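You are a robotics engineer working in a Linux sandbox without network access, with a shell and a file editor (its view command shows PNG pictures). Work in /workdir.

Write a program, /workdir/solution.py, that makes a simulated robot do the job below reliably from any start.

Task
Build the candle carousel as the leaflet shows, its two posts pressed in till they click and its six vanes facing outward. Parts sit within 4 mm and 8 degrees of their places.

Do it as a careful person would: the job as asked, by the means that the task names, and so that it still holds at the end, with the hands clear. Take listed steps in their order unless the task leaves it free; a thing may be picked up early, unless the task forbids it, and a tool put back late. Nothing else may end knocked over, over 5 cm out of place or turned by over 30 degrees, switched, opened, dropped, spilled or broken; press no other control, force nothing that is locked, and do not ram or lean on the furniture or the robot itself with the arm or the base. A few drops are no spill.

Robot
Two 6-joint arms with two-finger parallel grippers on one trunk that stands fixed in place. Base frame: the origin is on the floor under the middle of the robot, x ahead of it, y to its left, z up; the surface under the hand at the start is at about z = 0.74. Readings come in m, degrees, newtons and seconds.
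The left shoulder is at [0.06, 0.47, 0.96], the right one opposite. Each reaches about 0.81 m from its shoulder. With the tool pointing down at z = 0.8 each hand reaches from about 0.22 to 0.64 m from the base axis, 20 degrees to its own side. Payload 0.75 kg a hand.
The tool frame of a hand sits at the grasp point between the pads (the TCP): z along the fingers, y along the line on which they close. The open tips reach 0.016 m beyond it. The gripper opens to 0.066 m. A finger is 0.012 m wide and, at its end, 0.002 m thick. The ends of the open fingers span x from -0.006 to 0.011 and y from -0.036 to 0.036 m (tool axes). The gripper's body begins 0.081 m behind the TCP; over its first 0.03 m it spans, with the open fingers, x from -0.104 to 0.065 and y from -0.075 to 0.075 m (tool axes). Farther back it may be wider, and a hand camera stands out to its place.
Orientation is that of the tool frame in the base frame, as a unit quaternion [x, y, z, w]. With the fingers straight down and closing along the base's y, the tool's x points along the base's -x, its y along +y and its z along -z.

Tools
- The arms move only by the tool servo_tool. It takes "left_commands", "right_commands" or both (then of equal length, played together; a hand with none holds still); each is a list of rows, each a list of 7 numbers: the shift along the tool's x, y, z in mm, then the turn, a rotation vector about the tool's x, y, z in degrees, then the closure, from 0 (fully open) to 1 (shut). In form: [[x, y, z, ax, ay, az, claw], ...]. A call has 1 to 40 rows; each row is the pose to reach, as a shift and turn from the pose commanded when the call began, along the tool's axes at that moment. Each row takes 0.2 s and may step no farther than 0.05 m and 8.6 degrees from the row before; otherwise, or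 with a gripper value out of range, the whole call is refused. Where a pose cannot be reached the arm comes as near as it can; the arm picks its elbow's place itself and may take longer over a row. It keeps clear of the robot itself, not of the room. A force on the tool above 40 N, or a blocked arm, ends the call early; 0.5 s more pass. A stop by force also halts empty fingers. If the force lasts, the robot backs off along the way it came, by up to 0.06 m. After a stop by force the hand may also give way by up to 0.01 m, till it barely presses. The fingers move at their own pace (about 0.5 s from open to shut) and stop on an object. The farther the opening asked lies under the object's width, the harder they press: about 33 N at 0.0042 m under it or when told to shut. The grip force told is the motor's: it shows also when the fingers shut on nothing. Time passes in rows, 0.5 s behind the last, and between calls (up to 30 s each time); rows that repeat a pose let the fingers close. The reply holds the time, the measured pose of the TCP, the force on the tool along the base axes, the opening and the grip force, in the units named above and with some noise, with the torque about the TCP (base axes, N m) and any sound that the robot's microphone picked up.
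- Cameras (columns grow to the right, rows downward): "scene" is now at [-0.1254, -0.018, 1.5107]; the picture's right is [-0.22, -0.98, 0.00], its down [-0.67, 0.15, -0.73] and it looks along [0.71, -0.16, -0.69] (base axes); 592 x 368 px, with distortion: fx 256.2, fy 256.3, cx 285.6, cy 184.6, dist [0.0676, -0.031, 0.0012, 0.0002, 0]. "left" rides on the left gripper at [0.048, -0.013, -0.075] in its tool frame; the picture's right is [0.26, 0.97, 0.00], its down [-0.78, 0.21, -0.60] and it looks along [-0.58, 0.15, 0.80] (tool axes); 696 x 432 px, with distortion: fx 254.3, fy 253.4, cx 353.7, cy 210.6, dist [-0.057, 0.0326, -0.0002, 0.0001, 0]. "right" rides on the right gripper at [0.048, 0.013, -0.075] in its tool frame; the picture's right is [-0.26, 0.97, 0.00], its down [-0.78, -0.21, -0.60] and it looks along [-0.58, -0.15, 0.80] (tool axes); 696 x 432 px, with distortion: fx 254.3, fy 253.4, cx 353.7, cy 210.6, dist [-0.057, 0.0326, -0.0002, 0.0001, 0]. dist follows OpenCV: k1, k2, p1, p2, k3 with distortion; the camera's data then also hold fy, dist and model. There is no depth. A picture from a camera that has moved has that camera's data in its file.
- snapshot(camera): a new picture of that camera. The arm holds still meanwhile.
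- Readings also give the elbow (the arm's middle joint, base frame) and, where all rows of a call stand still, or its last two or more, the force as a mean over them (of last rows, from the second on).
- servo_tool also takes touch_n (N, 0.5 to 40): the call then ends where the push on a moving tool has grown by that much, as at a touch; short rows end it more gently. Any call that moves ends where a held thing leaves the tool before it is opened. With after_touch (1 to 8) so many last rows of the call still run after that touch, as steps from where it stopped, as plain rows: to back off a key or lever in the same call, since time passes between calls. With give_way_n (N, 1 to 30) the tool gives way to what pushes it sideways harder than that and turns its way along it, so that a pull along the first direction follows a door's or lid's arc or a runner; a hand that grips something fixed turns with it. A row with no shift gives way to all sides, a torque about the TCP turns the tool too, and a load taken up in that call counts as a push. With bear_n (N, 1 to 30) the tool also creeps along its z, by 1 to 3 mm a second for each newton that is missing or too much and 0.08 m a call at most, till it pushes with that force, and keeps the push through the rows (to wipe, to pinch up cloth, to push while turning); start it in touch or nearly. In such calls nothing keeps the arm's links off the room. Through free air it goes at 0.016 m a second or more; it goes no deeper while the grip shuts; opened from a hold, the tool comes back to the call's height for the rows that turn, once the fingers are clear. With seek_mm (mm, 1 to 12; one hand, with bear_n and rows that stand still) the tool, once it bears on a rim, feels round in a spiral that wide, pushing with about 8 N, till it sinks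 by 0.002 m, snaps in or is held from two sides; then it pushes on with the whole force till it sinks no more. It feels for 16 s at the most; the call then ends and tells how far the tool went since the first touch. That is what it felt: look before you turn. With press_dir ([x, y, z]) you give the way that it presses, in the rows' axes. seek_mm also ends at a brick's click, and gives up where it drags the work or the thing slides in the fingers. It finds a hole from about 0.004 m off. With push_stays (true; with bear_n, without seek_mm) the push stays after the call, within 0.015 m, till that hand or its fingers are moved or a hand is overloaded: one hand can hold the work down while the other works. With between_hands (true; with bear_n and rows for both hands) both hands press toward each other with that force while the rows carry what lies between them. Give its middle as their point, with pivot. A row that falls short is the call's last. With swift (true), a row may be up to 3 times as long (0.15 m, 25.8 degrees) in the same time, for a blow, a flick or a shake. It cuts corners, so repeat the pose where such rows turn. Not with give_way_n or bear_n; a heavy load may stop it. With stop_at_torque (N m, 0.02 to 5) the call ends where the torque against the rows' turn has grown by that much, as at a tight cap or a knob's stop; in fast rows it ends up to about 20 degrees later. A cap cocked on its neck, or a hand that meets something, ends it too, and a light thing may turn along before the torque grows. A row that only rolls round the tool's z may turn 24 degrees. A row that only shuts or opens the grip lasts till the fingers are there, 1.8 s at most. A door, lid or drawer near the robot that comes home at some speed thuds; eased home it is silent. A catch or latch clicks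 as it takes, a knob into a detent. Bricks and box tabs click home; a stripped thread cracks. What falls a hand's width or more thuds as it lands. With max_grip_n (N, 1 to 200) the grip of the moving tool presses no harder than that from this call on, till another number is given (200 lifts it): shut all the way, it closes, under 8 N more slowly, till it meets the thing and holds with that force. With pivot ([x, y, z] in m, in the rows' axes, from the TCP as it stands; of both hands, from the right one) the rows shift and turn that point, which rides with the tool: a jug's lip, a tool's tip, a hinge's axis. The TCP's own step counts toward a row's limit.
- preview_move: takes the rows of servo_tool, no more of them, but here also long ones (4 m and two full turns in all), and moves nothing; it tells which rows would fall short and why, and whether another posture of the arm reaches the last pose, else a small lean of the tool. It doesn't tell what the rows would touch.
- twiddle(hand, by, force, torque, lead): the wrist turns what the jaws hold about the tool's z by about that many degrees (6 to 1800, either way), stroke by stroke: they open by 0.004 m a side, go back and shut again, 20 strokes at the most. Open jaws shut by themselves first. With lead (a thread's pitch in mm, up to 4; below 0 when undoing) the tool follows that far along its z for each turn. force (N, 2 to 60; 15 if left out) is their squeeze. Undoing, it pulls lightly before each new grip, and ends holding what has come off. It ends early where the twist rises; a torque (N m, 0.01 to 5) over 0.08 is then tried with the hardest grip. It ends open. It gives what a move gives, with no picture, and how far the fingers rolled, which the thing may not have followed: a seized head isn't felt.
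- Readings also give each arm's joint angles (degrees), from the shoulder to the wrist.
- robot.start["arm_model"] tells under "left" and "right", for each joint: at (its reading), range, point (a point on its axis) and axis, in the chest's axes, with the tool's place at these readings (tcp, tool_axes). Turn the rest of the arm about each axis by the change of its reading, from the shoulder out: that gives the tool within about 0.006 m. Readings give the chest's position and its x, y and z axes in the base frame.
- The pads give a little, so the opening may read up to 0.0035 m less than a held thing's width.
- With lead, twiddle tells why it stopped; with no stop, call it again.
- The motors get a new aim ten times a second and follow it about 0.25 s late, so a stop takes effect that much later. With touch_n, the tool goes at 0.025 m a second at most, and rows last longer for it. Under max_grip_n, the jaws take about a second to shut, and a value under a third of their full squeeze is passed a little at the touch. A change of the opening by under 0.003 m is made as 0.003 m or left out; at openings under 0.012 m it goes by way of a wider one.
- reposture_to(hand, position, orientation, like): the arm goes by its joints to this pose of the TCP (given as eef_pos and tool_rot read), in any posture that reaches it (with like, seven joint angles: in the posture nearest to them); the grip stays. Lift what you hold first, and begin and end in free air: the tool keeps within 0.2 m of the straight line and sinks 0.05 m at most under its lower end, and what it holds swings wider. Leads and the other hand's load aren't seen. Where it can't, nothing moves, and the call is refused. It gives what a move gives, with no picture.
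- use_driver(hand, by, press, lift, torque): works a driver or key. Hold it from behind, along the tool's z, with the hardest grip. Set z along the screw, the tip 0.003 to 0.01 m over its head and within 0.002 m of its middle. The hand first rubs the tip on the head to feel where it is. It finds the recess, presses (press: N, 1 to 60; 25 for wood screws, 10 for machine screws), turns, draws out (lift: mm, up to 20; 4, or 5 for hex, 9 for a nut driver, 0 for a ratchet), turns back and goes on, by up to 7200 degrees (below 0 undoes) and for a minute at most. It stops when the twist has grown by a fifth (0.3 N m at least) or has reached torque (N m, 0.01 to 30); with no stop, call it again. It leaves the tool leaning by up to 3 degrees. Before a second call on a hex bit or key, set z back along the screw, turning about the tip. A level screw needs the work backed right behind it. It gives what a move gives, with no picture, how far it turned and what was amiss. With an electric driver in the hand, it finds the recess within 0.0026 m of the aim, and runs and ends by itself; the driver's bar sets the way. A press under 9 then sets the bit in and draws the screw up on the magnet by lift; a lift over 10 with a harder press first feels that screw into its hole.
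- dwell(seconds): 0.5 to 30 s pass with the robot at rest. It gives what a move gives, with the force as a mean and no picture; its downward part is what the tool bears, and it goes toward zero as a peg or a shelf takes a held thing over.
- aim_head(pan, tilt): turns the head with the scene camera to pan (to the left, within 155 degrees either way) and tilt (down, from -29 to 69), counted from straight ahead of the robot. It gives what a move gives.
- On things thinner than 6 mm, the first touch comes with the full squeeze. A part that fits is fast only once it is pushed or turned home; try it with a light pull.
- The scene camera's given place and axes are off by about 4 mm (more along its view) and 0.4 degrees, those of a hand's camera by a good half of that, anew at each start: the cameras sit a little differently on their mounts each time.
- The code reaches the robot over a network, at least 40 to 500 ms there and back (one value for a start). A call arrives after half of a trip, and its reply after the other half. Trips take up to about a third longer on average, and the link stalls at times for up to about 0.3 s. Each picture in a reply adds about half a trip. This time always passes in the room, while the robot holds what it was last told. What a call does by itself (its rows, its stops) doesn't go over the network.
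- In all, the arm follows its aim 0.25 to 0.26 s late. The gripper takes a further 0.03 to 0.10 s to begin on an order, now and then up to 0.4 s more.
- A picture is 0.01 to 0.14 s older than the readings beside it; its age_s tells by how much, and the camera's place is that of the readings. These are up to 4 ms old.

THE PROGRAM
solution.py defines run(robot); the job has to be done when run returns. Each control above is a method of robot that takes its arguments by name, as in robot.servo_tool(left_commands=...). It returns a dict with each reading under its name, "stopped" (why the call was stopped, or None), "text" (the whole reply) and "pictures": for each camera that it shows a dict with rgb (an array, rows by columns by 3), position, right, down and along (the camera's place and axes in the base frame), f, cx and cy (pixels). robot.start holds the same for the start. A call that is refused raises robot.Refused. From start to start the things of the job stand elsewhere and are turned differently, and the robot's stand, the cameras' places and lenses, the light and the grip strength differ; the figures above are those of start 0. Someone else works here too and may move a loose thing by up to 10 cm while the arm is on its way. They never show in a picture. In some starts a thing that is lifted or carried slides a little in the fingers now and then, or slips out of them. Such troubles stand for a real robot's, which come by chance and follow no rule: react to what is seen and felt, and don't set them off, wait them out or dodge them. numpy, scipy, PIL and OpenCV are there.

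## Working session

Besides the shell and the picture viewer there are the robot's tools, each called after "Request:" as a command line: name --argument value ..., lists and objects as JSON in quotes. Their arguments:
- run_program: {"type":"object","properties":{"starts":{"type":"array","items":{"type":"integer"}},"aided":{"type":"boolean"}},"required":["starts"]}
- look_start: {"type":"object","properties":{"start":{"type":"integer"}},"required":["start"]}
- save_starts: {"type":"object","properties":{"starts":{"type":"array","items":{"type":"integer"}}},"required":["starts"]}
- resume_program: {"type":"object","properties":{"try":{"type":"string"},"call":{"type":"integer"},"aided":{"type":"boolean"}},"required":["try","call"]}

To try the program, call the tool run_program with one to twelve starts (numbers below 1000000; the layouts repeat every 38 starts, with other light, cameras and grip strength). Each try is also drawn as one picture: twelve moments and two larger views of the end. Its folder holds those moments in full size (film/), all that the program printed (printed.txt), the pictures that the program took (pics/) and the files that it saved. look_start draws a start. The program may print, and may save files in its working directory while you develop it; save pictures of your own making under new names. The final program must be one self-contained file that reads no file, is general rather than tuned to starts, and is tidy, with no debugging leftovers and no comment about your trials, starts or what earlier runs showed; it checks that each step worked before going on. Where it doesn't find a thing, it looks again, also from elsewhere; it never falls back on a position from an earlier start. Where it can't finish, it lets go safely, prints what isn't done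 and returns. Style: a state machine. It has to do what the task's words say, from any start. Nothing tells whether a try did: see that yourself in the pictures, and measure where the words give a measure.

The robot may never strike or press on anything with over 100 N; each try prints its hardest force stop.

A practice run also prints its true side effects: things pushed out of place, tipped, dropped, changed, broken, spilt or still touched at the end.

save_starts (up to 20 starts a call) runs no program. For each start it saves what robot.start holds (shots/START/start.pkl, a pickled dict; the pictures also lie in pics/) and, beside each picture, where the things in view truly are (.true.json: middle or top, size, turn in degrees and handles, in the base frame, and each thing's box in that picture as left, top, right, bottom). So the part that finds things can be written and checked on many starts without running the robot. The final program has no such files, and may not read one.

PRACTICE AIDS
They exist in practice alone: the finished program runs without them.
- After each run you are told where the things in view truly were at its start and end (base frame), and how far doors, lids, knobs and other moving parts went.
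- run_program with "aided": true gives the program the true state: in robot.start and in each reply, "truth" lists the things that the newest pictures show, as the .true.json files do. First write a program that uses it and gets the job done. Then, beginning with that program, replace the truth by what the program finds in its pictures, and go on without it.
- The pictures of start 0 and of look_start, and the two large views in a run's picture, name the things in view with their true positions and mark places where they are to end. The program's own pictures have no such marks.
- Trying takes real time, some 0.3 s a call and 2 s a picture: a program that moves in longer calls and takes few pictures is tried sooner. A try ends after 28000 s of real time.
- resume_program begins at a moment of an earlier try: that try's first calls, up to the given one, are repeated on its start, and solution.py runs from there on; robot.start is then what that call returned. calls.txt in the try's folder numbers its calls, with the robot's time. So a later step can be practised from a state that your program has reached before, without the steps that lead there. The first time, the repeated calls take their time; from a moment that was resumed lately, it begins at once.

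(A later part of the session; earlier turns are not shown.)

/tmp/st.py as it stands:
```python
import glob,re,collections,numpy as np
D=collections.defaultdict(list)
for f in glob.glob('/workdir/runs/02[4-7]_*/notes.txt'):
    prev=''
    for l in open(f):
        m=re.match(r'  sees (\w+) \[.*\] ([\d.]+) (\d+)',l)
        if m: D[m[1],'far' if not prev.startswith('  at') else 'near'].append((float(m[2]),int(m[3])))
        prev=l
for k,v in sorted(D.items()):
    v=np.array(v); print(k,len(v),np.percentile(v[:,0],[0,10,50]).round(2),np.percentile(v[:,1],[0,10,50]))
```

```bash
cd /workdir; cat src/g_shop.py
```

```text
# ----------------------------------------------------------------------------- the workshop

CLEAR = 0.6  # the merit from which a part counts as found beyond doubt
OVERTURNED = about(Z * BLADE_HEIGHT * MM, turn(X, np.pi))  # leaves a vane's blade in place, with the peg on its other side


class Part(Body):
    def __init__(self, kind, T):
        super().__init__(SHAPES[kind], T)
        self.kind = kind
        self.grasp = None   # its pose in the frame of the tool that holds it
        self.width = None   # where it is held
        self.seat = None    # where it has been built in
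        self.parent = None  # the part that it rides on, at the pose `local`
        self.local = None
        self.stance = None  # the `local` that it is known to keep, but for its spin
        self.clicked = False
        self.failures = 0   # of threading it in with the present grasp, or of pressing it home


class Workshop:
    """The robot and what it knows of the bench."""

    def __init__(self, robot):
        self.robot = robot
        self.arms = [Arm(robot, side) for side in SHOULDERS]
        self.arms[0].other, self.arms[1].other = self.arms[::-1]
        self.kit, self.room = Body(KIT, np.eye(4)), Body(ROOM, np.eye(4))  # the kit holds the base till that may shift
        self.deck, self.base = Body(DECK, np.eye(4)), Part("base", np.eye(4))
        self.parts = []
        self.lost = []     # parts that are to be looked for, as they were last seen
        self.chance = np.random.default_rng(0)
        self.setbacks = 0  # in the step at hand; they make the choices vary
        self.unknown = [Body(HAZE, np.eye(4))]

    def carry(self):
        for arm in self.arms:
            if arm.held:
                arm.held.T = arm.tool() @ arm.held.grasp
        for part in sorted((part for part in self.parts if part.parent), key=lambda part: part.seat.number):
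            part.T = part.parent.T @ part.local

    def things(self, *without):
        self.carry()
        return [self.kit, self.room, self.deck] + [part for part in (self.base, *self.parts) if part not in without]

    def obstacles(self, arm, *without):
        return self.things(arm.held, *without) + self.unknown + arm.other.bodies()

    def screen(self, view, doubt=0.0):
        """Tells a view where the robot stands in it; `doubt` widens the other arm's share."""
        for arm in self.arms:
            for body in arm.bodies():
                own = view.arm is arm
                if not own or body.shape in FINGERS:
                    body.halo += 0 if own else doubt
                    view.screens.append(body)
        view.screens.append(self.deck)

    def find_kit(self):
        """Finds the mat with the base in the head's picture and makes that the world frame."""
        view = View(self.robot.snapshot(camera="scene")["pictures"]["scene"], hold=holding(4, 0.4))
        eye, start = view.T, pose(p=(0.48, 0, MAT_HEIGHT))
        kit = Body(KIT, start)
        view.free &= ~view.covered([body for arm in self.arms for body in arm.bodies()], 6)
        x, y, spin = grid((0.15, 0.01), (0.3, 0.01), (18 * DEG, 3 * DEG)).T
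        cameras = start @ inv(pose(turn(Z, spin), start[:3, 3] + np.c_[x, y, 0 * x])) @ eye
        found = eye @ inv(view.best_camera(kit, cameras, 3)) @ start
        kit = Body(KIT, found, holding((20, 20, 2), (0.1, 0.1, 5)))
        fit([view], [kit], reaches=(6, 4, 3, 2, 2, 2))
        if agreement([view], kit)[0] < 0.45:
            return False
        self.deck.T = inv(kit.T)
        for arm in self.arms:
            arm.stand = self.deck.T @ arm.shoulder
        return True

    def shoot(self, arm):
        """A picture of a hand's camera, placed by the kit in it, which also teaches the arm its errors."""
        picture = self.robot.snapshot(camera=arm.side)["pictures"][arm.side]
        arm.q = joints_for(inv(arm.shoulder) @ camera_pose(picture) @ inv(arm.mount))
        expected, J = arm.camera(arm.q)
        spread = np.sqrt(np.diag(J @ arm.doubt @ J.T))
        lost = spread[3:].max() > 0.4 * DEG
        view = View(picture, expected, holding(3 + 2 * spread[:3] / MM, 0.6 + 2 * spread[3:] / DEG), arm)
        self.screen(view, 4 * arm.other.vagueness())
        if lost:
            fingers, view.screens = view.screens, []
            view.free &= ~view.covered(fingers, 10)
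            for slack, span, step in ((4, min(3 * spread[3:].max() / DEG, 9), 1), (2, 1, 0.5)):
                swing = turn(grid((span, step), (span, step), (span, 2 * step)) * DEG)
                view.T = view.best_camera(self.kit, view.T @ pose(swing), slack)
        known = [part for part in self.things() if isinstance(part, Part)]
        fit([view], [self.kit], known, (12, 10, 8, 6, 4, 3, 2, 2) if lost else (4, 3, 2, 2))
        share, count = agreement([view], self.kit, known)
        view.hold = None
        if share > 0.6 and count > 100:
            arm.learn(arm.q, view.T, view.spread)
            expected = arm.camera(arm.q)[0]
            view.T = nudged(expected, STEADINESS @ np.linalg.solve(STEADINESS + view.spread, gap(view.T, expected)))
        else:
            view.T = expected
        view.screens = []
        self.screen(view, 4 * arm.other.vagueness())
        return view

    def travel(self, arm, q):
        obstacles, margins = self.obstacles(arm), (0.015, 0.006) if np.isfinite(q).all() else ()
        path = next(filter(None, (route(arm, q, obstacles, margin, self.chance) for margin in margins)), None)
        if path is None:
            raise Trouble(f"the {arm.side} arm finds no way")
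        arm.follow(path, 0.7 if arm.held else 1.0)
        if norm(arm.tool()[:3, 3] - arm.tool(q)[:3, 3]) > 0.025:
            raise Trouble(f"the {arm.side} arm fell short")

    def park(self, arm):
        if np.abs(arm.q - arm.rest).max() > 10 * DEG:
            self.travel(arm, arm.rest)

    def whim(self, cost):
        return cost + 0.4 * min(self.setbacks, 4) * self.chance.random(np.shape(cost))

    def in_sight(self, arm, q, points):
        """For each posture, which points would lie in the picture of the hand's camera, and not behind its fingers."""
        blank = View(self.robot.start["pictures"][arm.side], arm.lens())
        blank.free &= ~blank.covered(hand_bodies(np.eye(4), arm.opening)[:2], 15)
        uv, depth = blank.project(points, arm.tool(q) @ arm.lens())
        return blank.at(blank.free, uv, False) & (depth > 0.05)

    def vantage(self, arm, marks, unlike, more=()):
        """The posture from which the arm's camera sees some points well, or None.

        `unlike` lists places that it should look crosswise to, each with how much that matters.
        """
        point = marks.mean(0)
        T = facing(point, (0.05, 0.08, 0.12, 0.18, 0.25), (5, 20, 35, 50))
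        q = arm.solve(T)
        q, eye = (values[np.isfinite(q).all(1)] for values in (q, apply(T, arm.lens()[:3, 3])))
        cost = 0.4 * strain(q) + 8 * norm(eye - point) + 0.1 * norm(q - arm.q)
        cost = self.whim(cost + sum(weight * (unit(eye - point) @ unit(place - point)) ** 2 for place, weight in unlike))
        few, obstacles = np.argsort(cost)[:1000], self.obstacles(arm) + list(more)
        few = few[arm_room(arm, q[few], arm.opening, obstacles, 0.03, arm.held) > 0.025][:150]
        best, least = None, np.inf
        for i, hidden in zip(few, ~self.in_sight(arm, q[few], marks) if len(few) else ()):
            if cost[i] + 6 * hidden.mean() < least:
                for body in obstacles:
                    if body is not arm.other.held:
                        hidden |= body.shape.hides(apply(inv(body.T), marks), apply(inv(body.T), eye[i]), body.halo)
                if cost[i] + 6 * hidden.mean() < least:
                    best, least = q[i], cost[i] + 6 * hidden.mean()
        return best

    def peer(self, arm, marks, views, more=()):
        """Adds a picture of some points, taken from the side and crosswise to the last one."""
        q = self.vantage(arm, marks, [(marks.mean(0) + Z, 2)] + [(view.T[:3, 3], 6) for view in views[-1:]], more)
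        if q is not None:
            self.travel(arm, q)
            views.append(self.shoot(arm))

    def tour(self, arm, spots, distances, count, views):
        """Adds up to `count` pictures that show the spots best from where the views so far do not."""
        points = self.chance.permutation(spots)[:30]
        T = np.vstack([facing(point, distances, (50, 70, 85))[k % 3::3] for k, point in enumerate(points)])
        q = arm.solve(T)
        q = q[strain(q) < 1.5]
        q = q[::1 + len(q) // 1200]
        margin = 0.025 + min(2 * arm.vagueness(), 0.035)
        q = q[arm_room(arm, q, arm.opening, self.obstacles(arm), margin + 0.01, arm.held) > margin]
        rays = apply(arm.tool(q), arm.lens()[:3, 3])[:, None] - spots
        gain = self.in_sight(arm, q, spots) / (1 + (norm(rays) / 0.4) ** 4)
        counted = 0
        for _ in range(count if len(q) else 0):
            for view in views[counted:]:
                ray = view.T[:3, 3] - spots
                shown = view.at(view.free, view.project(spots)[0], False) & view.shows(spots, self.parts)
                alike = np.maximum(np.sum(unit(rays) * unit(ray), -1), 0) ** 6
                gain = gain * (1 - shown / (1 + (norm(ray) / 0.5) ** 4) * (0.5 + 0.45 * alike))
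            counted = len(views)
            worth = gain.sum(1) / (1 + 0.3 * strain(q) + 0.1 * norm(q - arm.q))
            self.travel(arm, q[np.argmax(worth)])
            views.append(self.shoot(arm))
            gain[np.argmax(worth)] = 0

    def judge(self, kind, T, views, doubt):
        """Fits a part, guessed within `doubt` mm, to the pictures; gives it with its merit."""
        part, bodies = Part(kind, T), [body for body in self.things() if body is not self.room]
        seeing = [views[i] for i in witnesses(views, apply(T, part.shape.middle + Z * 0.012), self.parts, 6)]
        if not seeing:
            return 0, part
        if kind in PERIODS:
            self.find_spin(part, seeing)
        part.prior, part.hold = part.T, holding(doubt, 8, lever=part.T[:3, :3] @ part.shape.middle)
        fit(seeing, [part], bodies, (5, 4, 3, 2, 2))
        part.hold = None
        merit, count = verdict(part, seeing, bodies)
        support = clearance(part.shape, part.T[None], self.things(), 0.02)[0]
        return merit * count / (count + 6) - 0.03 * max(support / MM - 1.5, 0), part

    def has_room(self, part, threaded):
        """Whether a part that seems to be found is none of those known and, unless `threaded`, reaches into none."""
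        cores = apply(part.T, np.array(COLOURS[part.kind][1]) * MM)
        shared = (np.mean(other.shape.distance(apply(inv(other.T), cores), 0.01) < 1 * MM) for other in self.parts)
        return max(shared, default=0) < 0.5 and (threaded or clearance(part.shape, part.T[None], self.parts, MM) > -2.5 * MM)

    def missing(self, kind):
        return COUNTS[kind] - sum(part.kind == kind for part in self.parts)

    def search(self, kinds, views, spots, likely, least):
        """Finds missing parts at some likely poses or in the racks, and else near some spots; the clearest first."""
        found = []

        def weigh(kind, poses, doubt, threaded):
            for T in poses:
                merit, part = self.judge(kind, T, views, doubt)
                found.append((merit, part, threaded))
                if kind == "vane" and merit > 0.45:
                    found.append((*self.judge(kind, part.T @ OVERTURNED, views, 2), False))

        def admit(least):
            for merit, part, threaded in sorted(found, key=lambda find: -find[0]):
                if merit > least and self.missing(part.kind) and self.has_room(part, threaded):
                    note("    admit", part.kind, merit, part.T[:3, 3] / MM, part.T[:3, 2])
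                    self.parts.append(part)

        for kind in filter(self.missing, kinds):
            racked = [pose(turn(Z, spin * DEG), np.array(at) * MM) for *at, spin in RACKED.get(kind, ())]
            found += [(*self.judge(kind, T, views, (3, 3, 0.5)), False) for T in racked]
            weigh(kind, likely(kind), 3, True)
            admit(CLEAR)
        for kind in filter(self.missing, kinds):
            shelves = [self.kit, self.base, *(part for part in self.parts if part.seat)]
            guessed = [(score, T) for score, T in guesses(kind, views, spots, [self.kit, self.base, *self.parts], shelves)
                       if clearance(SHAPES[kind], T[None], self.parts, MM) > -5 * MM]
            weigh(kind, distinct(kind, guessed, 8 + 6 * self.missing(kind)), 4, False)
            admit(CLEAR)
        admit(least)
        return not any(map(self.missing, kinds))

    def refit(self, parts, views, holds, reaches=(6, 4, 3, 2, 2)):
        """Fits known parts to new pictures, and gives the merit of each."""
        bodies = [self.kit, self.deck, self.base, *self.parts]
        for part, hold in zip(parts, holds):
            part.prior, part.hold = part.T.copy(), hold
        fit(views, parts, bodies, reaches, [rider for part in parts for rider in self.riders(part) if rider.kind not in PERIODS])
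        for part in parts:
            part.hold = None
            if part.parent:
                part.local = inv(part.parent.T) @ part.T
            for arm in self.arms:
                if arm.held is part:
                    part.grasp = inv(arm.tool()) @ part.T
        self.carry()
        return [verdict(part, views, bodies) for part in parts]

    def riders(self, parent):
        return [part for part in self.parts if part.parent is parent]

    def survey(self, views, watched=()):
        """Follows the base, which may have slid or been moved, and some built parts, which may have leaned or spun."""
        self.base.T = pose(turn(Z, yaw_of(self.base.T)), self.base.T[:3, 3] * [1, 1, 0])
        hold = holding((1.5, 1.5, 0.3), (0.1, 0.1, 1.2))
        merit, count = self.refit([self.base], views, [hold], (8, 6, 4, 3, 2, 2))[0]
        self.base_merit = round(merit, 2), int(count)
        if merit < 0.35 and count > 80:
            near, evidence = self.base.T, [Evidence(view, "base", [self.kit], 3) for view in views[:6]]
            T = shifted(near, grid((0.11, 0.004), (0.11, 0.004), (0, 1)))
            T = T[np.argmax(sum(each.score(T)[:, 0] for each in evidence))] @ pose(turn(Z, np.arange(-60, 61, 2) * DEG))
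            self.base.T = T[np.argmax(sum(each.marks(T) for each in evidence))]
            better, count = self.refit([self.base], views, [hold / 4], (10, 8, 6, 4, 3, 2, 2))[0]
            note("  base sought", merit, better, count, gap(self.base.T, near) / U)
            self.base.T = self.base.T if better > 0.6 and count > 80 else near
            self.carry()
        for part in watched:
            shift, lean = (1.5, 1.5, 1) if part.kind == "hub" else (0.5, 0.5, 1), 2.5
            if part.stance is not None:
                part.local = part.stance @ pose(turn(Z, yaw_of(inv(part.stance) @ part.local)))
                shift, lean = 0.3, 0.3
                self.carry()
            if part.kind in PERIODS:
                self.find_spin(part, views)
            spin = 4 if part.kind in PERIODS else 0.01
            self.refit([part], views, [holding(shift, (lean, lean, spin), part.T[:3, :3])], (8, 6, 4, 3, 2, 2))

    def find_spin(self, parent, views):
        """Sees how the rotor or the hub is turned, by its holes and by what rides on it."""
        spins, riders, held = np.arange(-180, 180, 2), self.riders(parent), [arm.held for arm in self.arms if arm.held]
        T, score = parent.T @ pose(turn(Z, spins * DEG)), -0.002 * np.abs(spins)
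        for view in views:
            score = score + Evidence(view, parent.kind, (), 2, held).marks(T) / len(views)
            evidence = Evidence(view, riders[0].kind, (), 3, held) if riders else None
            for rider in riders:
                score = score + evidence.score(T @ rider.local)[:, 0] / len(views)
        self.spin(parent, spins[np.argmax(score)] * DEG)

    def spin(self, part, by):
        """Takes the rotor or the hub to be turned farther about its axis, with all that rides on it."""
        part.T = part.T @ pose(turn(Z, by))
        if part.parent:
            part.local = inv(part.parent.T) @ part.T
        self.carry()

    def feel(self, arm, views):
        """Finds how a held part lies in the fingers, between which it may have slid and swung."""
        self.carry()
        part, tool = arm.held, arm.tool()
        pinch = apply(tool, TIP - Z * 0.004)

        def settled(T):
            part.grasp = inv(tool) @ T
            hold = holding((1.5, 0.5, 1.5), (1.5, 4, 1.5), tool[:3, :3], pinch - T[:3, 3])
            return self.refit([part], views, [hold], (8, 6, 4, 3, 2, 2))[0][0], part.T

        start = part.T
        merit, T = settled(start)
        if merit < 0.6:
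            x, z, swing = grid((0.015, 0.003), (0.015, 0.003), (60 * DEG, 4 * DEG)).T
            tip = pose(p=TIP - Z * 0.004)
            tries = tool @ tip @ pose(turn(Y, swing), np.c_[x, 0 * x, z]) @ inv(tool @ tip) @ start
            score = sum(Evidence(view, part.kind, (), 3).score(tries)[:, 0] for view in views)
            for k in np.argsort(-score)[:24:4]:
                better, there = settled(tries[k])
                if better > merit + 0.08:
                    merit, T = better, there
        part.grasp = inv(tool) @ T
        self.carry()
        return merit
```

```bash
cd /workdir; cat src/e_arm.py; cat src/f_plan.py
```

```text
# ----------------------------------------------------------------------------- arms

SHOULDERS = {"left": np.array([0.06, 0.47, 0.96]), "right": np.array([0.06, -0.47, 0.96])}
UPPER, BEND, FORE, HAND = np.hypot(0.3, 0.05955), np.arctan2(0.05955, 0.3), 0.3, 0.1997
LIMITS = np.array([[-120, -95, 20, -160, 10, -168], [120, 69, 140, 160, 120, 168]]) * DEG
FULL_OPENING = 0.066
TIP = np.array([2.0, 0, 16]) * MM                               # the middle of the fingertips in the tool frame
STIFFNESS = np.array([140, 280, 400, 85, 130, 85])              # N m a radian
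MASSES = (0.8, (0, 0, 0.18)), (0.75, (0, 0, 0.15)), (0.85, (-0.008, 0, -0.115))
SAG = np.array([0, 0.17, 0.1, 0.6, 0.45, 0.6]) * DEG            # for each N m of weight
FRICTION = np.array([0.13, 0.55, 0.38, 0.18, 0.22, 0.18]) * DEG
LOADED_FRICTION = np.array([0, 0.075, 0, 0, 0, 0]) * DEG
CALIBRATION = np.array([7 * MM] * 3 + [0.6 * DEG] * 3 + [3 * DEG] * 6 + [2 * MM] * 3 + [0.25 * DEG] * 3)
STEADINESS = np.diag([0.3 * MM] * 3 + [0.06 * DEG] * 3) ** 2


def links(q):
    """The poses of upper arm, forearm and tool, seen from the shoulder."""
    q = np.moveaxis(q, -1, 0)
    upper, fore = euler("ZY", q[0], q[1] + BEND), euler("ZY", q[0], q[1] + q[2])
    hand = fore @ euler("ZYZ", *q[3:])
    elbow = upper[..., 2] * UPPER
    return pose(upper), pose(fore, elbow), pose(hand, elbow + fore[..., 2] * FORE + hand[..., 2] * HAND)


def joints_for(T):
    """The joint angles that give a tool pose seen from the shoulder; NaN where it is out of reach."""
    x, y, z = np.moveaxis(T[..., :3, 3] - T[..., :3, 2] * HAND, -1, 0)
    cos = (x * x + y * y + z * z - UPPER ** 2 - FORE ** 2) / (2 * UPPER * FORE)
    bend, swing = np.arccos(np.clip(cos, -1, 1)), np.arctan2(y, x)
    lean = np.arctan2(np.hypot(x, y), z) - np.arctan2(FORE * np.sin(bend), UPPER + FORE * np.cos(bend))
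    M = np.swapaxes(euler("ZY", swing, lean + bend), -1, -2) @ T[..., :3, :3]
    q = np.stack([swing, lean - BEND, bend + BEND, np.arctan2(M[..., 1, 2], M[..., 0, 2]),
                  np.arccos(np.clip(M[..., 2, 2], -1, 1)), np.arctan2(M[..., 2, 1], -M[..., 2, 0])], -1)
    return np.where((cos > 1)[..., None], np.nan, q)


def jacobian(q):
    return gap(links(q + 1e-6 * np.eye(6))[2], links(q)[2]).T / 1e-6


def lead(q, slack):
    """How far the joints' aims lie beyond their angles, against the arm's weight and their friction."""
    probes = np.asarray(q)[..., None, :] + np.vstack([np.zeros(6), 1e-6 * np.eye(6)])
    energy = 9.81 * sum(mass * apply(T, middle)[..., 2] for T, (mass, middle) in zip(links(probes), MASSES))
    burden = (energy[..., 1:] - energy[..., :1]) / 1e-6
    return SAG * burden + slack * (FRICTION + LOADED_FRICTION * np.abs(burden))


def hand_bodies(T, opening):
    fingers = [Body(shape, T @ pose(p=Y * side * opening / 2), halo=1 * MM) for shape, side in zip(FINGERS, (1, -1))]
    return fingers + [Body(PALM, T, halo=3 * MM)]


class Trouble(Exception):
    """A step went wrong in a way that a fresh look may mend."""


class Arm:
    """One arm: where it truly is, as its camera has taught, and how to move it against its friction."""

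    def __init__(self, robot, side):
        self.robot, self.side = robot, side
        self.shoulder = pose(p=SHOULDERS[side])
        self.stand = self.shoulder.copy()
        self.errors = np.zeros(18)  # of the stand, the joints' zeros and the camera's mount
        self.doubt = np.diag(CALIBRATION ** 2)
        self.sightings = []
        self.slack = np.zeros(6)    # from -1 to 1: which way each joint's friction is taken up
        self.rest = np.array([-15 * np.sign(SHOULDERS[side][1]), -25, 100, 0, 85, 0]) * DEG
        self.claw = 0.0
        self.clicks = 0
        self.held = None
        self.other = None
        self.venture = None         # the tool pose that the hand is working toward
        self.mishaps = []           # those that came to nothing in the step at hand
        self.read(robot.start)
        self.aim = self.q + lead(self.q, 0)
        self.mount = inv(self.reading) @ camera_pose(robot.start["pictures"][side])

    def read(self, reply):
        self.reply = reply
        self.reading = pose(Rotation.from_quat(reply[self.side + "_tool_rot"]).as_matrix(), reply[self.side + "_eef_pos"])
        self.q = joints_for(inv(self.shoulder) @ self.reading)
        self.opening = reply[self.side + "_grip_width"]

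    def servo(self, rows, **options):
        """Plays rows, and tells why they ended early if they did."""
        reply = self.robot.servo_tool(**{self.side + "_commands": rows}, **options)
        self.read(reply)
        self.other.read(reply)
        self.clicks += "snap" in reply["text"]
        if reply["stopped"] or "out of reach" in reply["text"]:
            self.slack, self.aim = np.zeros(6), self.q
            return reply["stopped"] or "out of reach"
        return None

    def links(self, q=None, errors=None):
        errors = self.errors if errors is None else errors
        stand = nudged(self.stand, errors[..., :6])
        return [stand @ T for T in links((self.q if q is None else q) + errors[..., 6:12])]

    def tool(self, q=None):
        return self.links(q)[2]

    def lens(self, errors=None):
        """The camera's pose in the tool frame."""
        return nudged(self.mount, (self.errors if errors is None else errors)[..., 12:])

    def solve(self, T):
        """Joint readings for tool poses in the world; NaN where the joints' ranges forbid them."""
        q = joints_for(inv(nudged(self.stand, self.errors[:6])) @ T) - self.errors[6:12]
        return np.where(np.all((q > LIMITS[0]) & (q < LIMITS[1]), -1, keepdims=True), q, np.nan)

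    def bodies(self):
        upper, fore, tool = self.links()
        return hand_bodies(tool, self.opening) + [Body(UPPER_ARM, upper, halo=5 * MM), Body(FOREARM, fore, halo=5 * MM)]

    def camera(self, q):
        """The camera's pose at joint readings q, and how it changes with each of the errors."""
        errors = self.errors + np.vstack([np.zeros(18), 1e-6 * np.eye(18)])
        T = self.links(np.asarray(q)[..., None, :], errors)[2] @ self.lens(errors)
        return T[..., 0, :, :], np.swapaxes(gap(T[..., 1:, :, :], T[..., :1, :, :]), -1, -2) / 1e-6

    def vagueness(self):
        """How far the tool may lie from where it is thought to be."""
        J = self.camera(self.q)[1][:3]
        return np.sqrt(np.linalg.eigvalsh(J @ self.doubt @ J.T)[-1])

    def learn(self, q, T, spread):
        """Fits the errors anew, with one more sighting of the camera's true pose."""
        self.sightings.append((q, T, np.linalg.inv(spread + STEADINESS)))
        q, T, weight = map(np.array, zip(*self.sightings))
        for _ in range(3):
            expected, J = self.camera(q)
            miss = gap(T, expected)
            trust = 1 / (1 + np.einsum("ni,nij,nj->n", miss, weight, miss) / 30 * (len(q) > 5))
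            JW = np.swapaxes(J, 1, 2) @ weight * trust[:, None, None]
            self.doubt = np.linalg.inv((JW @ J).sum(0) + np.diag(CALIBRATION ** -2))
            self.errors = self.errors + self.doubt @ (np.einsum("nij,nj->i", JW, miss) - self.errors / CALIBRATION ** 2)

    def send(self, goals):
        """Moves the joints' aims through the given ones, a row each where the rows' limits allow."""
        aims = [self.aim]
        for goal in goals:
            for n in itertools.count(1):
                steps = np.linspace(aims[-1], goal, n + 1)
                T = links(steps)[2]
                step = gap(T[1:], T[:-1])
                if norm(step[:, :3]).max() < 0.049 and norm(step[:, 3:]).max() < 8.4 * DEG:
                    break
            aims += list(steps[1:])
        T = links(np.array(aims))[2]
        for first in range(0, len(T) - 1, 40):
            rows = inv(T[first]) @ T[first + 1:first + 41]
            rows = np.c_[rows[:, :3, 3] / MM, turn_of(rows[:, :3, :3]) / DEG, np.full(len(rows), self.claw)]
            self.aim = aims[first + len(rows)]
            stop = self.servo(rows.tolist())
            if stop:
                raise Trouble(f"the {self.side} arm was stopped: {stop}")

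    def follow(self, path, speed=1.0):
        """Moves through joint readings, taking up each joint's friction the way it is to go."""
        path = np.vstack([self.q, path])
        fine = np.vstack([np.linspace(a, b, 8, endpoint=False) for a, b in zip(path, path[1:])] + [path[-1]])
        T = links(fine)[2]
        step = gap(T[1:], T[:-1])
        length = np.r_[0, np.cumsum(np.maximum(norm(step[:, :3]) / 0.044, norm(step[:, 3:]) / (7.6 * DEG)) + 1e-9)]
        pace = np.ones(int(np.ceil(length[-1] / speed)))
        pace = np.r_[0.5, pace, 0.5, 0.2] if len(pace) > 1 and speed > 0.2 else pace
        marks = np.r_[0, np.cumsum(pace)] / pace.sum() * length[-1]
        rows = np.stack([np.interp(marks, length, column) for column in fine.T], 1)
        slack = [self.slack]
        for change in np.diff(rows, axis=0):
            slack.append(slack[-1] + np.clip(np.abs(change) / (0.06 * DEG), 0, 1) * (np.sign(change) - slack[-1]))
        self.slack = slack[-1]
        self.send(rows + lead(rows, np.array([slack[1]] + slack[1:])))
        idle = lead(self.q, 0)
        moved = ((self.q - path[0]) * self.slack > 0.2 * DEG) & (np.abs(self.slack) > 0.7)
        felt = np.clip((self.aim - self.q - idle) / (lead(self.q, 1) - idle), -1, 1)
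        self.slack = np.where(moved, np.sign(self.slack), felt)
        self.aim = self.q + lead(self.q, self.slack)

    def postures(self, *poses):
        """The joint readings along straight lines through tool poses."""
        way, poses = [], (self.tool(), *poses)
        for start, end in zip(poses, poses[1:]):
            step = gap(end, start)
            n = 1 + int(max(norm(step[:3]) / 0.012, norm(step[3:]) / (3 * DEG)))
            way += list(nudged(start, np.outer(np.arange(1, n + 1) / n, step)))
        path = self.solve(np.array(way))
        if not np.abs(np.diff(np.vstack([self.q, path]), axis=0)).max() < 60 * DEG:
            raise Trouble(f"the {self.side} arm is at the end of its reach")
        return path

    def line(self, *poses, speed=0.25):
        self.follow(self.postures(*poses), speed)

    def peck(self, T, lift, learning):
        """Rises above a tool pose and comes down on it, each time with the joints' friction set alike.

        With `learning` the way is free, so where it ends beside the pose, the aims are taken to be off by that.
        """
        top, bottom = self.postures(shifted(T, lift))[-1], self.postures(T)[-1]
        slack = np.where(bottom > top, 1, -1)
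        run_up = top - slack * np.maximum(0.2 * DEG - np.abs(bottom - top) / 2, 0)
        way = np.linspace(top, bottom, 5)[[0, 0, 1, 2, 3, 4]]
        self.send([run_up + lead(top, -slack)] * 2 + list(way + lead(way, slack)))
        blocked = norm((self.tool() - T)[:3, 3]) > 11 * MM
        self.aim = self.aim + 0.65 * (learning and not blocked) * (self.q - bottom)
        self.relax()
        if blocked:
            raise Trouble(f"something is in the {self.side} hand's way")

    def sink(self, shift, force=np.zeros(3), twist=np.eye(4)):
        """Moves on slowly from where the tool is, with a push behind it."""
        start, end = self.q, self.postures(shifted(twist @ self.tool(), shift))[-1]
        slack = np.clip((end - start) / (0.02 * DEG * norm(shift) / MM), -1, 1)
        way = np.linspace(start, end, 2 + int(norm(shift) / (2.5 * MM)))
        self.send(way + lead(way, slack) + self.torques(force) / STIFFNESS)
        self.relax()

    def torques(self, force):
        """What the joints have to give for the fingertips to push with a force in the world."""
        force, q = self.stand[:3, :3].T @ force, self.q + self.errors[6:12]
        return jacobian(q).T @ np.r_[force, np.cross(links(q)[2][:3, :3] @ TIP, force)]

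    def bear(self, force):
        """Changes the aims, by what the motors tell of their effort, so that they push with a force."""
        felt = self.reply.get(self.side + "_mean force", self.reply[self.side + "_contact_force"])
        given = -jacobian(self.q).T @ np.r_[felt, self.reply[self.side + "_wrist_torque"]]
        aim = self.aim + 0.8 * (self.torques(force) - given) / STIFFNESS
        self.slack = np.zeros(6)
        self.send([(self.aim + aim) / 2] + [aim] * 4)

    def relax(self):
        """Gives up any push, so that the arm neither creeps nor springs; a joint that moves tells of a wrong aim."""
        self.slack = np.zeros(6)
        for _ in range(2):
            before, idle = self.q, self.q + lead(self.q, 0)
            if np.abs(idle - self.aim).max() > 0.12 * DEG:
                self.send(np.linspace(self.aim, idle, 3)[1:])
            moved = np.abs(self.q - before) > 0.35 * DEG
            self.aim = np.where(moved, self.q + lead(self.q, 0.7 * np.sign(self.q - before)), self.aim)
            if not moved.any():
                break

    def grip(self, opening, force=200):
        self.claw = float(np.clip(1 - opening / FULL_OPENING, 0, 1))
        self.servo([[0.0] * 6 + [self.claw]] * 2, max_grip_n=force)
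# ----------------------------------------------------------------------------- grasps and room to move

BACK_OFF = 0.04
PLAY = 0.011  # how much wider than a thing the fingers open
SWAY = 0.025  # how far a slender thing may lean in its hole
SKEW = np.array([2 * MM, 0, 1.5 * MM, 25 * DEG, 10 * DEG, 30 * DEG])  # how far a hand may stand askew on a part
TURNS = pose(turn(Z, np.arange(24) * 15 * DEG))
SYMMETRY = dict(tealight=TURNS, post=TURNS, rotor=TURNS, tree=TURNS, hub=TURNS, bridge=TURNS[::12], vane=TURNS[:1])
Grasp = collections.namedtuple("Grasp", "T width cost firm")


def pinches(point, width, tilts, depths, R=np.eye(3), cost=0.0, firm=True, sides=(0,)):
    """Tool poses that close along R's y on a point, leaning from R's -z, with the tips `depths` mm past it."""
    for tilt, depth, side in itertools.product(tilts, depths, sides):
        axes = R @ turn(Y, tilt * DEG) @ turn(Z, side * DEG) @ DOWN
        T = pose(axes, np.array(point) * MM - axes @ (TIP - Z * depth * MM))
        yield Grasp(T, width * MM, cost + 0.15 * (max(depths) - depth) + 0.3 * abs(tilt) / 90, firm)


def grasps_of(kind):
    slight, steep, any_way = np.arange(-50, 51, 10), np.arange(-60, 61, 15), np.arange(-180, 180, 20)
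    across, both = turn(Z, 90 * DEG), (0, 180)
    if kind == "tealight":
        found = [*pinches((0, 0, 10), 38, np.arange(-55, 56, 5), (1, 3)),
                 *pinches((0, 0, 6), 38, 180 + slight, (2,), firm=False)]
    elif kind == "post":
        found = [g for z in (35, 60, 85, 105) for g in pinches((0, 0, z), 16, any_way, (6,))]
    elif kind == "rotor":
        found = [g for z in (50, 85) for g in pinches((0, 0, z), 14, any_way, (6,))]
    elif kind == "tree":
        found = [g for z, width, cost in ((15.5, 22.5, 0.2), (28.5, 18, 0), (41, 13, 0.3))
                 for g in pinches((0, 0, z), width, np.arange(-170, 180, 10), (5,), cost=cost)]
    elif kind == "bridge":
        found = [g for y in (-50, -25, 0, 25, 50)
                 for g in pinches((0, y, 4.4), 24, steep, (2,), across, abs(y) / 50, sides=both)]
        found += [g for y in (-30, 30)
                  for g in pinches((5, y, 4.4), 8.8, slight[1::2], (4,), across @ turn(X, 90 * DEG), 1.0, False, both)]
    elif kind == "hub":
        found = [*pinches((0, 0, 24), 19.2, np.arange(-70, 71, 10), (5,)),
                 *pinches((34, 0, 7.6), 15.2, (60, 90, 120), (4,), turn(X, 90 * DEG), 1.0, False, both)]
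    else:
        found = [*pinches((0, 0, 28), 11.7, slight, (5,), sides=both),
                 *pinches((0, 0, 24), 11.7, any_way[np.abs(any_way) > 50], (4,), cost=0.5, firm=False, sides=both)]
        for tilt, y, z in ((-80, 1.5, 35), (-70, 0.7, 33.7), (-60, 0, 32.3), (-50, -1, 30.7), (-40, -2, 29.4), (-30, 1, 30),
                           (-20, 0, 30), (-10, -2.5, 29.5), (0, -4.5, 29.5), (15, -5.7, 30), (35, -5.7, 31.5)):
            found += pinches((0, y, z), 11.7, (tilt,), (0,), across, 0.4 + abs(tilt + 30) / 60, sides=both)
        for R in (np.eye(3), across):
            found += pinches((0, 0, 7), 6.8, any_way[np.abs(any_way) > 70], (3,), R, 0.5, False, both)
        for x in (32, 50):
            found += pinches((x, 0, BLADE_HEIGHT), 2, any_way, (3,), BLADE @ turn(X, 90 * DEG), 0.5, False, both)
    found = Grasp(*map(np.array, zip(*found)))
    fits = hand_room(found.T, found.width + PLAY, [Body(SHAPES[kind], np.eye(4))], 2 * MM) > 0.5 * MM
    return Grasp(*(values[fits] for values in found))


def clearance(shape, T, obstacles, far):
    """For each pose of a shape, how far it stays from the obstacles, up to `far`.

    A slender thing could pass between the skin points of the robot's coarse shapes, so its spine is tried as well.
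    """
    least = np.full(len(T), far)
    for body in obstacles:
        local = inv(body.T) @ T
        near = np.flatnonzero(body.shape.distance(apply(local, shape.middle), shape.radius + far) < shape.radius + far)
        for some in np.array_split(near, 1 + len(near) // 100) if len(near) else ():
            distance = body.shape.distance(apply(local[some], shape.skin).reshape(-1, 3), far)
            least[some] = np.minimum(least[some], distance.reshape(len(some), -1).min(1))
            if shape.step > 5 and len(body.shape.spine):
                radius, height = body.shape.spine.T
                distance = shape.distance(apply(inv(local[some]), np.outer(height, Z)).reshape(-1, 3), far + 0.015)
                least[some] = np.minimum(least[some], (distance.reshape(len(some), -1) - radius - SWAY * height).min(1))
    return least


def hand_room(T, opening, obstacles, far):
    apart = np.multiply.outer(opening * np.ones(len(T)) / 2, Y)
    room = clearance(PALM, T, obstacles, far + 5 * MM) - 5 * MM
    for shape, side in zip(FINGERS, (1, -1)):
        on = room > 0
        room[on] = np.minimum(room[on], clearance(shape, T[on] @ pose(p=side * apart[on]), obstacles, far))
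    return room


GRASPS = {kind: grasps_of(kind) for kind in COUNTS}
NOTCH = 0.009  # the opening with which the fingertips push a tree along
PUSHING = euler("ZYZ", *np.array(list(itertools.product(
    range(-70, 71, 10), range(-84, -47, 4), range(0, 360, 15)))).T * DEG) @ DOWN


def arm_room(arm, q, opening, obstacles, far, load=None):
    """How far the arm, and a part that it holds, stay from the obstacles and from its own shoulder at each posture."""
    upper, fore, tool = arm.links(q)
    wrist, tip = apply(tool, -Z * HAND) - upper[:, :3, 3], (tool - upper)[:, :3, 3]
    room = np.min([hand_room(tool, opening, obstacles, far), norm(wrist[:, :2]) - 0.08, norm(tip) - 0.2], 0)
    for shape, T in [(FOREARM, fore), (UPPER_ARM, upper)] + ([(load.shape, tool @ load.grasp)] if load else []):
        on = room > 0
        room[on] = np.minimum(room[on], clearance(shape, T[on], obstacles, far))
    return room


def strain(q):
    """How awkward postures are: stretched, with the wrist straight or twisted, or near a joint's end."""
    q = q / DEG
    cost = (np.maximum(56 - q[..., 2], 0) / 11) ** 2 + (np.maximum(32 - q[..., 4], 0) / 12) ** 2
    cost += (q[..., 3] / 90) ** 2 + (q[..., 5] / 200) ** 2 + (np.maximum(np.abs(q[..., 5]) - 145, 0) / 15) ** 2
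    return np.nan_to_num(cost + (np.maximum(q[..., 4] - 105, 0) / 10) ** 2, nan=np.inf)


def backed(T, by=BACK_OFF):
    return T @ pose(p=-Z * by)


def slanted(arm, part, chance, count=30000):
    """Random grasps within an arm's reach that stand askew on a part, and the square grasps that they stem from."""
    grasps, spins = GRASPS[part.kind], SYMMETRY[part.kind]
    i, skew = chance.integers(len(grasps.T), size=count), chance.uniform(-1, 1, (count, 6))
    square, play = chance.choice(spins, count) @ grasps.T[i], chance.uniform(0.65, 1.7, count) * PLAY
    T = square @ nudged(pose(p=TIP), skew * SKEW) @ pose(p=-TIP)
    on = np.flatnonzero(strain(arm.solve(part.T @ T)) < 12)
    for by in (0, 5 * MM, 10 * MM):
        on = on[hand_room(backed(T[on], by), (grasps.width[i] + play)[on], [Body(part.shape, np.eye(4))], 2 * MM) > 1.2 * MM]
    cost = 2 * np.sum(skew ** 2, 1) + 4 * np.maximum(1 - play / PLAY, 0)
    return Grasp(T[on], (grasps.width[i] + play - PLAY)[on], cost[on], None), square[on], i[on]


def reaching(arm, places, grasps, rise, obstacles, care=1):
    """The cost of each grasp (rows) on a part at each place (columns); `care` weighs awkward postures.

    The hand has to get there open, straight along its fingers, and to move the part by `rise`.
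    """
    T = places[None] @ grasps.T[:, None]
    q = arm.solve(np.stack([T, backed(T, BACK_OFF / 2), backed(T), shifted(T, rise)], 2))
    cost = care * (strain(q).max(2) + 0.5 * strain(q[:, :, 0]))
    for mishap in arm.mishaps:
        cost += 2.5 * np.exp(-np.sum(((T - mishap) / [0.5, 0.5, 0.5, 0.02]) ** 2, (2, 3)))
    cost[~(np.abs(q - q[:, :, :1]).max((2, 3)) < 50 * DEG)] = np.inf
    opening = np.broadcast_to(grasps.width[:, None] + PLAY, cost.shape)
    for stage, least in enumerate((0.6 * MM, 2 * MM, 5 * MM, 2 * MM)):
        on = np.isfinite(cost)
        room = arm_room(arm, q[:, :, stage][on], opening[on], obstacles, least + 4 * MM)
        cost[on] += np.where(room > least, ((least + 4 * MM - room) / (4 * MM)) ** 2, np.inf)
    return cost


@functools.cache
def pairings(kind):
    """The cost of one hand with each grasp meeting the other with each grasp, at each of the part's like turns."""
    grasps, spins = GRASPS[kind], SYMMETRY[kind][::3] if len(SYMMETRY[kind]) > 2 else SYMMETRY[kind]
    cost = np.full((len(grasps.T), len(grasps.T), len(spins)), np.inf)
    if kind != "tealight":
        for i, (T, width) in enumerate(zip(grasps.T, grasps.width)):
            cost[i] = meeting(T, width, spins[None] @ grasps.T[:, None], grasps.width[:, None])
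    return cost, spins


def meeting(T, width, others, widths):
    """The cost of a hand at T meeting a second one at each of the other poses, on the same part."""
    apart = angle(others[..., :3, 2], T[:3, 2]) / DEG
    cost = np.where(apart > 65, (np.maximum(110 - apart, 0) / 45) ** 2, np.inf)
    openings = np.broadcast_to(widths + PLAY, cost.shape)
    for first, second in ((T, others), (T, backed(others, 0.02)), (backed(T, 0.02), others)):
        on = np.isfinite(cost)
        room = hand_room(second[on], openings[on], hand_bodies(first, width + PLAY), 12 * MM)
        cost[on] += np.where(room > 4 * MM, ((12 * MM - room) / (8 * MM)) ** 2, np.inf)
    return cost


def route(arm, goal, obstacles, margin, chance):
    """Joint postures that lead the arm clear of the obstacles to a goal, or None."""
    levers = np.array([0.6, 0.6, 0.45, 0.2, 0.2, 0.12])
    ends = np.array([arm.q, goal])
    at_ends, places = arm_room(arm, ends, arm.opening, obstacles, margin, arm.held), arm.tool(ends)[:, :3, 3]

    def clear(a, b):
        q = np.linspace(a, b, 2 + int(np.abs(b - a) @ levers / 0.014))[1:]
        from_ends = norm(arm.tool(q)[:, None, :3, 3] - places)
        needed = np.minimum((np.minimum(at_ends, 0.8 * at_ends) - 1 * MM + margin * from_ends / 0.15).min(1), 0.9 * margin)
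        return all(np.all(arm_room(arm, q[k::4], arm.opening, obstacles, margin, arm.held) > needed[k::4])
                   for k in range(min(4, len(q))))

    def shortened(path):
        if len(path) < 3:
            return path[1:]
        k = next(k for k in range(len(path) - 1, 0, -1) if k == 1 or clear(path[0], path[k]))
        return [path[k]] + shortened(path[k:])

    if clear(*ends):
        return [goal]
    trees = [[[q]] for q in ends]  # the ways that lead out from either end
    for attempt in range(300):
        own, other = trees[attempt % 2], trees[1 - attempt % 2]
        way = own[chance.integers(len(own))]
        if chance.random() < 0.5:
            T = backed(arm.tool(way[-1]), chance.uniform(0, 0.06))
            q = arm.solve(shifted(T, chance.normal(size=3) * 0.015 + Z * chance.uniform(0, 0.08)))
        else:
            lift = chance.uniform(0, 30) * np.array([0, -1, 0.4, 0, 0.3, 0])
            q = np.clip(way[-1] + (lift + chance.normal(size=6) * min(attempt / 4, 15)) * DEG, *LIMITS)
        if np.isfinite(q).all() and clear(way[-1], q):
            own.append(way + [q])
            for meet in (other[0], other[-1], max(other, key=lambda way: arm.tool(way[-1])[2, 3]))[:len(other)]:
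                if clear(q, meet[-1]):
                    path = own[-1] + meet[::-1]
                    return shortened(path[::-1] if attempt % 2 else path)
    return None


def facing(point, distances, elevations, rolls=(0, 45, -45, 90, -90, 180)):
    """Tool poses from which the hand's camera sees a point beyond the fingertips."""
    ways = itertools.product(np.arange(0, 360, 20), elevations, rolls, distances)
    azimuth, elevation, roll, distance = np.array(list(ways), float).T
    R = euler("ZYZ", azimuth * DEG, (elevation - 90) * DEG, roll * DEG) @ DOWN
    return pose(R, point - (R @ np.c_[0.02 + 0 * distance, 0 * distance, distance][..., None])[..., 0])
```

```bash
cd /workdir; ls runs | tail -12; cat dev/nv.py | head -40; cat dev/st.py | head -40; cat dev/spy.py | head -80; cat dev/go.py dev/cfg.py; cat dev/build.py
```

```text
031_start93
031_start95
032_start131
032_start145
032_start39
032_start48
032_start54
032_start59
032_start61
032_start62
032_start71
032_start72
"""nv.py RUN A B [-v]: the notes between the checkpoints of calls A and B, shortened"""
import sys,re,numpy as np
run,a,b=sys.argv[1],int(sys.argv[2]),int(sys.argv[3]); v='-v' in sys.argv; n=0; out=[]; insp=False
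for l in open(f'/workdir/runs/{run}/notes.txt'):
    l=l.rstrip(); m=re.match(r'== (\w+) n=(\d+)',l)
    if m:
        n=int(m[2]); insp=m[1]=='inspect'
        if a<=n<=b and m[1] not in('choose','deliver','build_in'): out.append(f'\n#{n} {m[1]}:')
        continue
    if not a<=n<b or l.startswith("[('"): continue
    k=l.split()[0] if l.split() else ''
    if not v and k in('at','sees','deliver','meet'): continue
    if not v and (k=='rests' and insp or k=='seated' and insp): continue
    l=re.sub(r'-?\d+\.\d*(e-?\d+)?',lambda m:('%.2f' if k in('holds','sees') and 0<abs(float(m[0]))<1 else '%.1f')%float(m[0]) if not 0<float(m[0])<.05 or k not in('closed','holds') else '%.0fmm'%(1000*float(m[0])),l)
    l=re.sub(r' +',' ',l).replace('[ ','[').replace(' ]',']').replace('.0 ',' ').replace('.0]',']').replace('-0 ','0 ').replace('-0]','0]')
    g=re.findall(r'\[[^\]]*\]',l)
    if not v:
        if k=='peck': l=' p'+g[0]+('' if '-3.5 [' in l[:16] else '^')
        elif k=='coax': l=' coax'+g[0]
        elif k=='push': l=' push'+g[0]+g[1]
        elif k=='above': l=' above '+l.split()[1]+' '+''.join(g[1:])
        elif 'out of reach' in l: l=' OOR'
        elif k=='seated': l=' seat'+g[0]
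        elif k=='holds': l=' h'+l.split()[1]
        elif k=='fetch': l=l[:l.index('[')]+g[0]+g[1]+g[3]
        elif k=='closed': l=' closed '+l.split()[1]
        elif k=='rests': l=' rests'+g[1]+' m'+l.split(']')[1].split('[')[0]+' b'+'[%s %s %s]'%tuple(np.array(g[-1][1:-1].split())[[0,1,5]])
        elif k=='bear': l=' b'+l.split()[1]+g[0]+g[1].split()[-1]
    out.append(l if k in('peck','coax','push','bear','closed','holds','at') and not v else '\n'+l if k in('!!','press') or v else ' |'+l)
print(''.join(out))
"""st.py PREFIX: pecks per insertion and troubles, by kind"""
import glob,re,sys,collections
P=collections.defaultdict(list); TR=collections.Counter()
for f in sorted(glob.glob(f'/workdir/runs/{sys.argv[1]}*/notes.txt')):
    kind=None; n=0; st=None; bad=None
    for l in open(f):
        if l.startswith('fetch'): kind=l.split()[1]
        if l.startswith('  peck'): n+=1
        if l.startswith('!!'): bad=l[3:].strip(); TR[re.sub(r'left|right','*',bad)[:70]]+=1
        if l.startswith('=='):
            if st=='build_in': P[kind].append(f'{n}{"x" if bad else ""}')
            st=l.split()[1]; n=0; bad=None
for k,v in P.items(): print(k,' '.join(v))
for k,v in TR.most_common(): print(v,k)
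import pickle, time, os, traceback, copy
np.set_printoptions(precision=2, suppress=True, linewidth=200)
U = np.array([MM] * 3 + [DEG] * 3)
class Spy:
    """dev: logs every call"""
    def __init__(s, robot):
        s.r, s.start, s.n, s.log, s.Refused, s.t, s.truth = robot, robot.start, 0, [], robot.Refused, 0, robot.start.get('truth')
    def __getattr__(s, name):
        if name.startswith('__'): raise AttributeError(name)
        def call(**kw):
            out = getattr(s.r, name)(**kw); s.n += 1; s.t = out.get('time_s', s.t)
            if out.get('truth'): s.truth = out['truth']
            s.log.append((s.n, name, kw, {k: v for k, v in out.items() if k not in ('pictures',)}))
            extra = [l for l in out['text'].split('\n') if l and l.split(':')[0].replace('left_', '').replace('right_', '') not in
                     ('time_s', 'eef_pos', 'tool_rot', 'contact_force', 'wrist_torque', 'grip_width', 'grasp_force', 'joint angles', 'elbow', 'mean force', 'chest position', 'chest axes', 'head pan, tilt') and 'allow a turn' not in l and not l.startswith('stops so far')]
            if extra and name != 'snapshot': note(f'   [{s.n}] {name}:', ' | '.join(extra)[:400])
            return out
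        return call
def overlay(v, bodies, others=(), s=2, crop=None, flip=True):
    im = cv2.resize(v.rgb[..., ::-1], None, fx=s, fy=s, interpolation=cv2.INTER_CUBIC)
    for b in bodies:
        _, P, t, w = v.edges_of(b, (*bodies, *others))
        for (u, vv), ww in zip((v.project(P)[0] + .5) * s - .5, w): cv2.circle(im, (int(u * 16), int(vv * 16)), 16 if s > 1.5 else 10, (255, 0, 255) if ww > .5 else (255, 100, 0), -1, cv2.LINE_AA, 4)
    if crop is not None:
        c, r = crop; c = np.clip(np.array(c), r, v.size - r); im = im[int((c[1] - r) * s):int((c[1] + r) * s), int((c[0] - r) * s):int((c[0] + r) * s)]
    return im[::-1, ::-1].copy() if flip else im
SHOTS = {}
_shoot = Workshop.shoot
def shoot(self, arm):
    v = _shoot(self, arm); v.n = self.robot.n
    SHOTS[v.n] = dict(side=arm.side, T=v.T.copy(), q=arm.q.copy(), tool=arm.tool(), opening=arm.opening, parts=[(p.kind, p.T.copy()) for p in self.parts],
                      screens=[([*FINGERS, PALM, UPPER_ARM, FOREARM, DECK].index(b.shape), b.T.copy(), b.halo) for b in v.screens])
    return v
Workshop.shoot = shoot
def named():
    out = {id(v): k for k, v in globals().items() if isinstance(v, (Shape, type)) and not k.startswith('_')}
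    out.update({id(v): f'SHAPES[{k!r}]' for k, v in SHAPES.items()}); out.update({id(v): f'FINGERS[{k}]' for k, v in enumerate(FINGERS)})
    return out
def dump(shop):
    names = named()
    class Pk(pickle.Pickler):
        def persistent_id(s, o):
            if o is shop.robot: return 'ROBOT'
            if isinstance(o, View): return 'None'
            if isinstance(o, dict) and 'pictures' in o: return repr({k: v for k, v in o.items() if k not in ('pictures', 'truth')}).replace('array', 'np.array')
            return names.get(id(o))
    with open(f'state_{shop.robot.n:04d}.pkl', 'wb') as f: Pk(f).dump(shop)
def restore(robot, run, n):
    class Up(pickle.Unpickler):
        def persistent_load(s, name): return robot if name == 'ROBOT' else eval(name, globals())
    robot.n = n
    robot.start = dict(robot.start, pictures=pickle.load(open(f'/workdir/shots/{int(run.split("start")[1]) % 38}/start.pkl', 'rb'))['pictures'])
    return Up(open(f'/workdir/runs/{run}/state_{n:04d}.pkl', 'rb')).load()
def finish(robot):
    pickle.dump(dict(calls=robot.log, shots=SHOTS), open('log.pkl', 'wb'))
def note(*a):
    with open('notes.txt', 'a') as f: print(*[f'{x:.3f}' if isinstance(x, float) else x for x in a], file=f)
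_print = print
def print(*a, **k):
    if not k: note('!!', *a)
    _print(*a, **k)
def checkpoint(shop):
    dump(shop); note(f'== {shop.state} n={shop.robot.n} t={shop.robot.t} cpu={time.process_time():.0f}')
    if STOP(shop): shop.state = None
def run(robot):
    try:
        robot = Spy(robot); shop = restore(robot, *FROM) if FROM else Builder(robot)
        if FROM: PREP(shop)
        shop.run()
    except Exception: traceback.print_exc(file=__import__('sys').stdout)
    finish(robot); note('peak MB', __import__('resource').getrusage(0).ru_maxrss // 1024)
FROM = None
def PREP(shop): pass
def STOP(shop): return shop.setbacks > 9
import sys,glob
s=''.join(open(f).read().rstrip('\n')+'\n\n\n' for f in sorted(glob.glob('/workdir/src/[a-z]*_*.py'))).rstrip('\n')+'\n'
for a in sys.argv[1:]: s+='\n\n'+open(f'/workdir/dev/{a}.py').read()
open('/workdir/solution.py','w').write(s); compile(s,'s','exec'); print(len(s.splitlines()),'lines')
```

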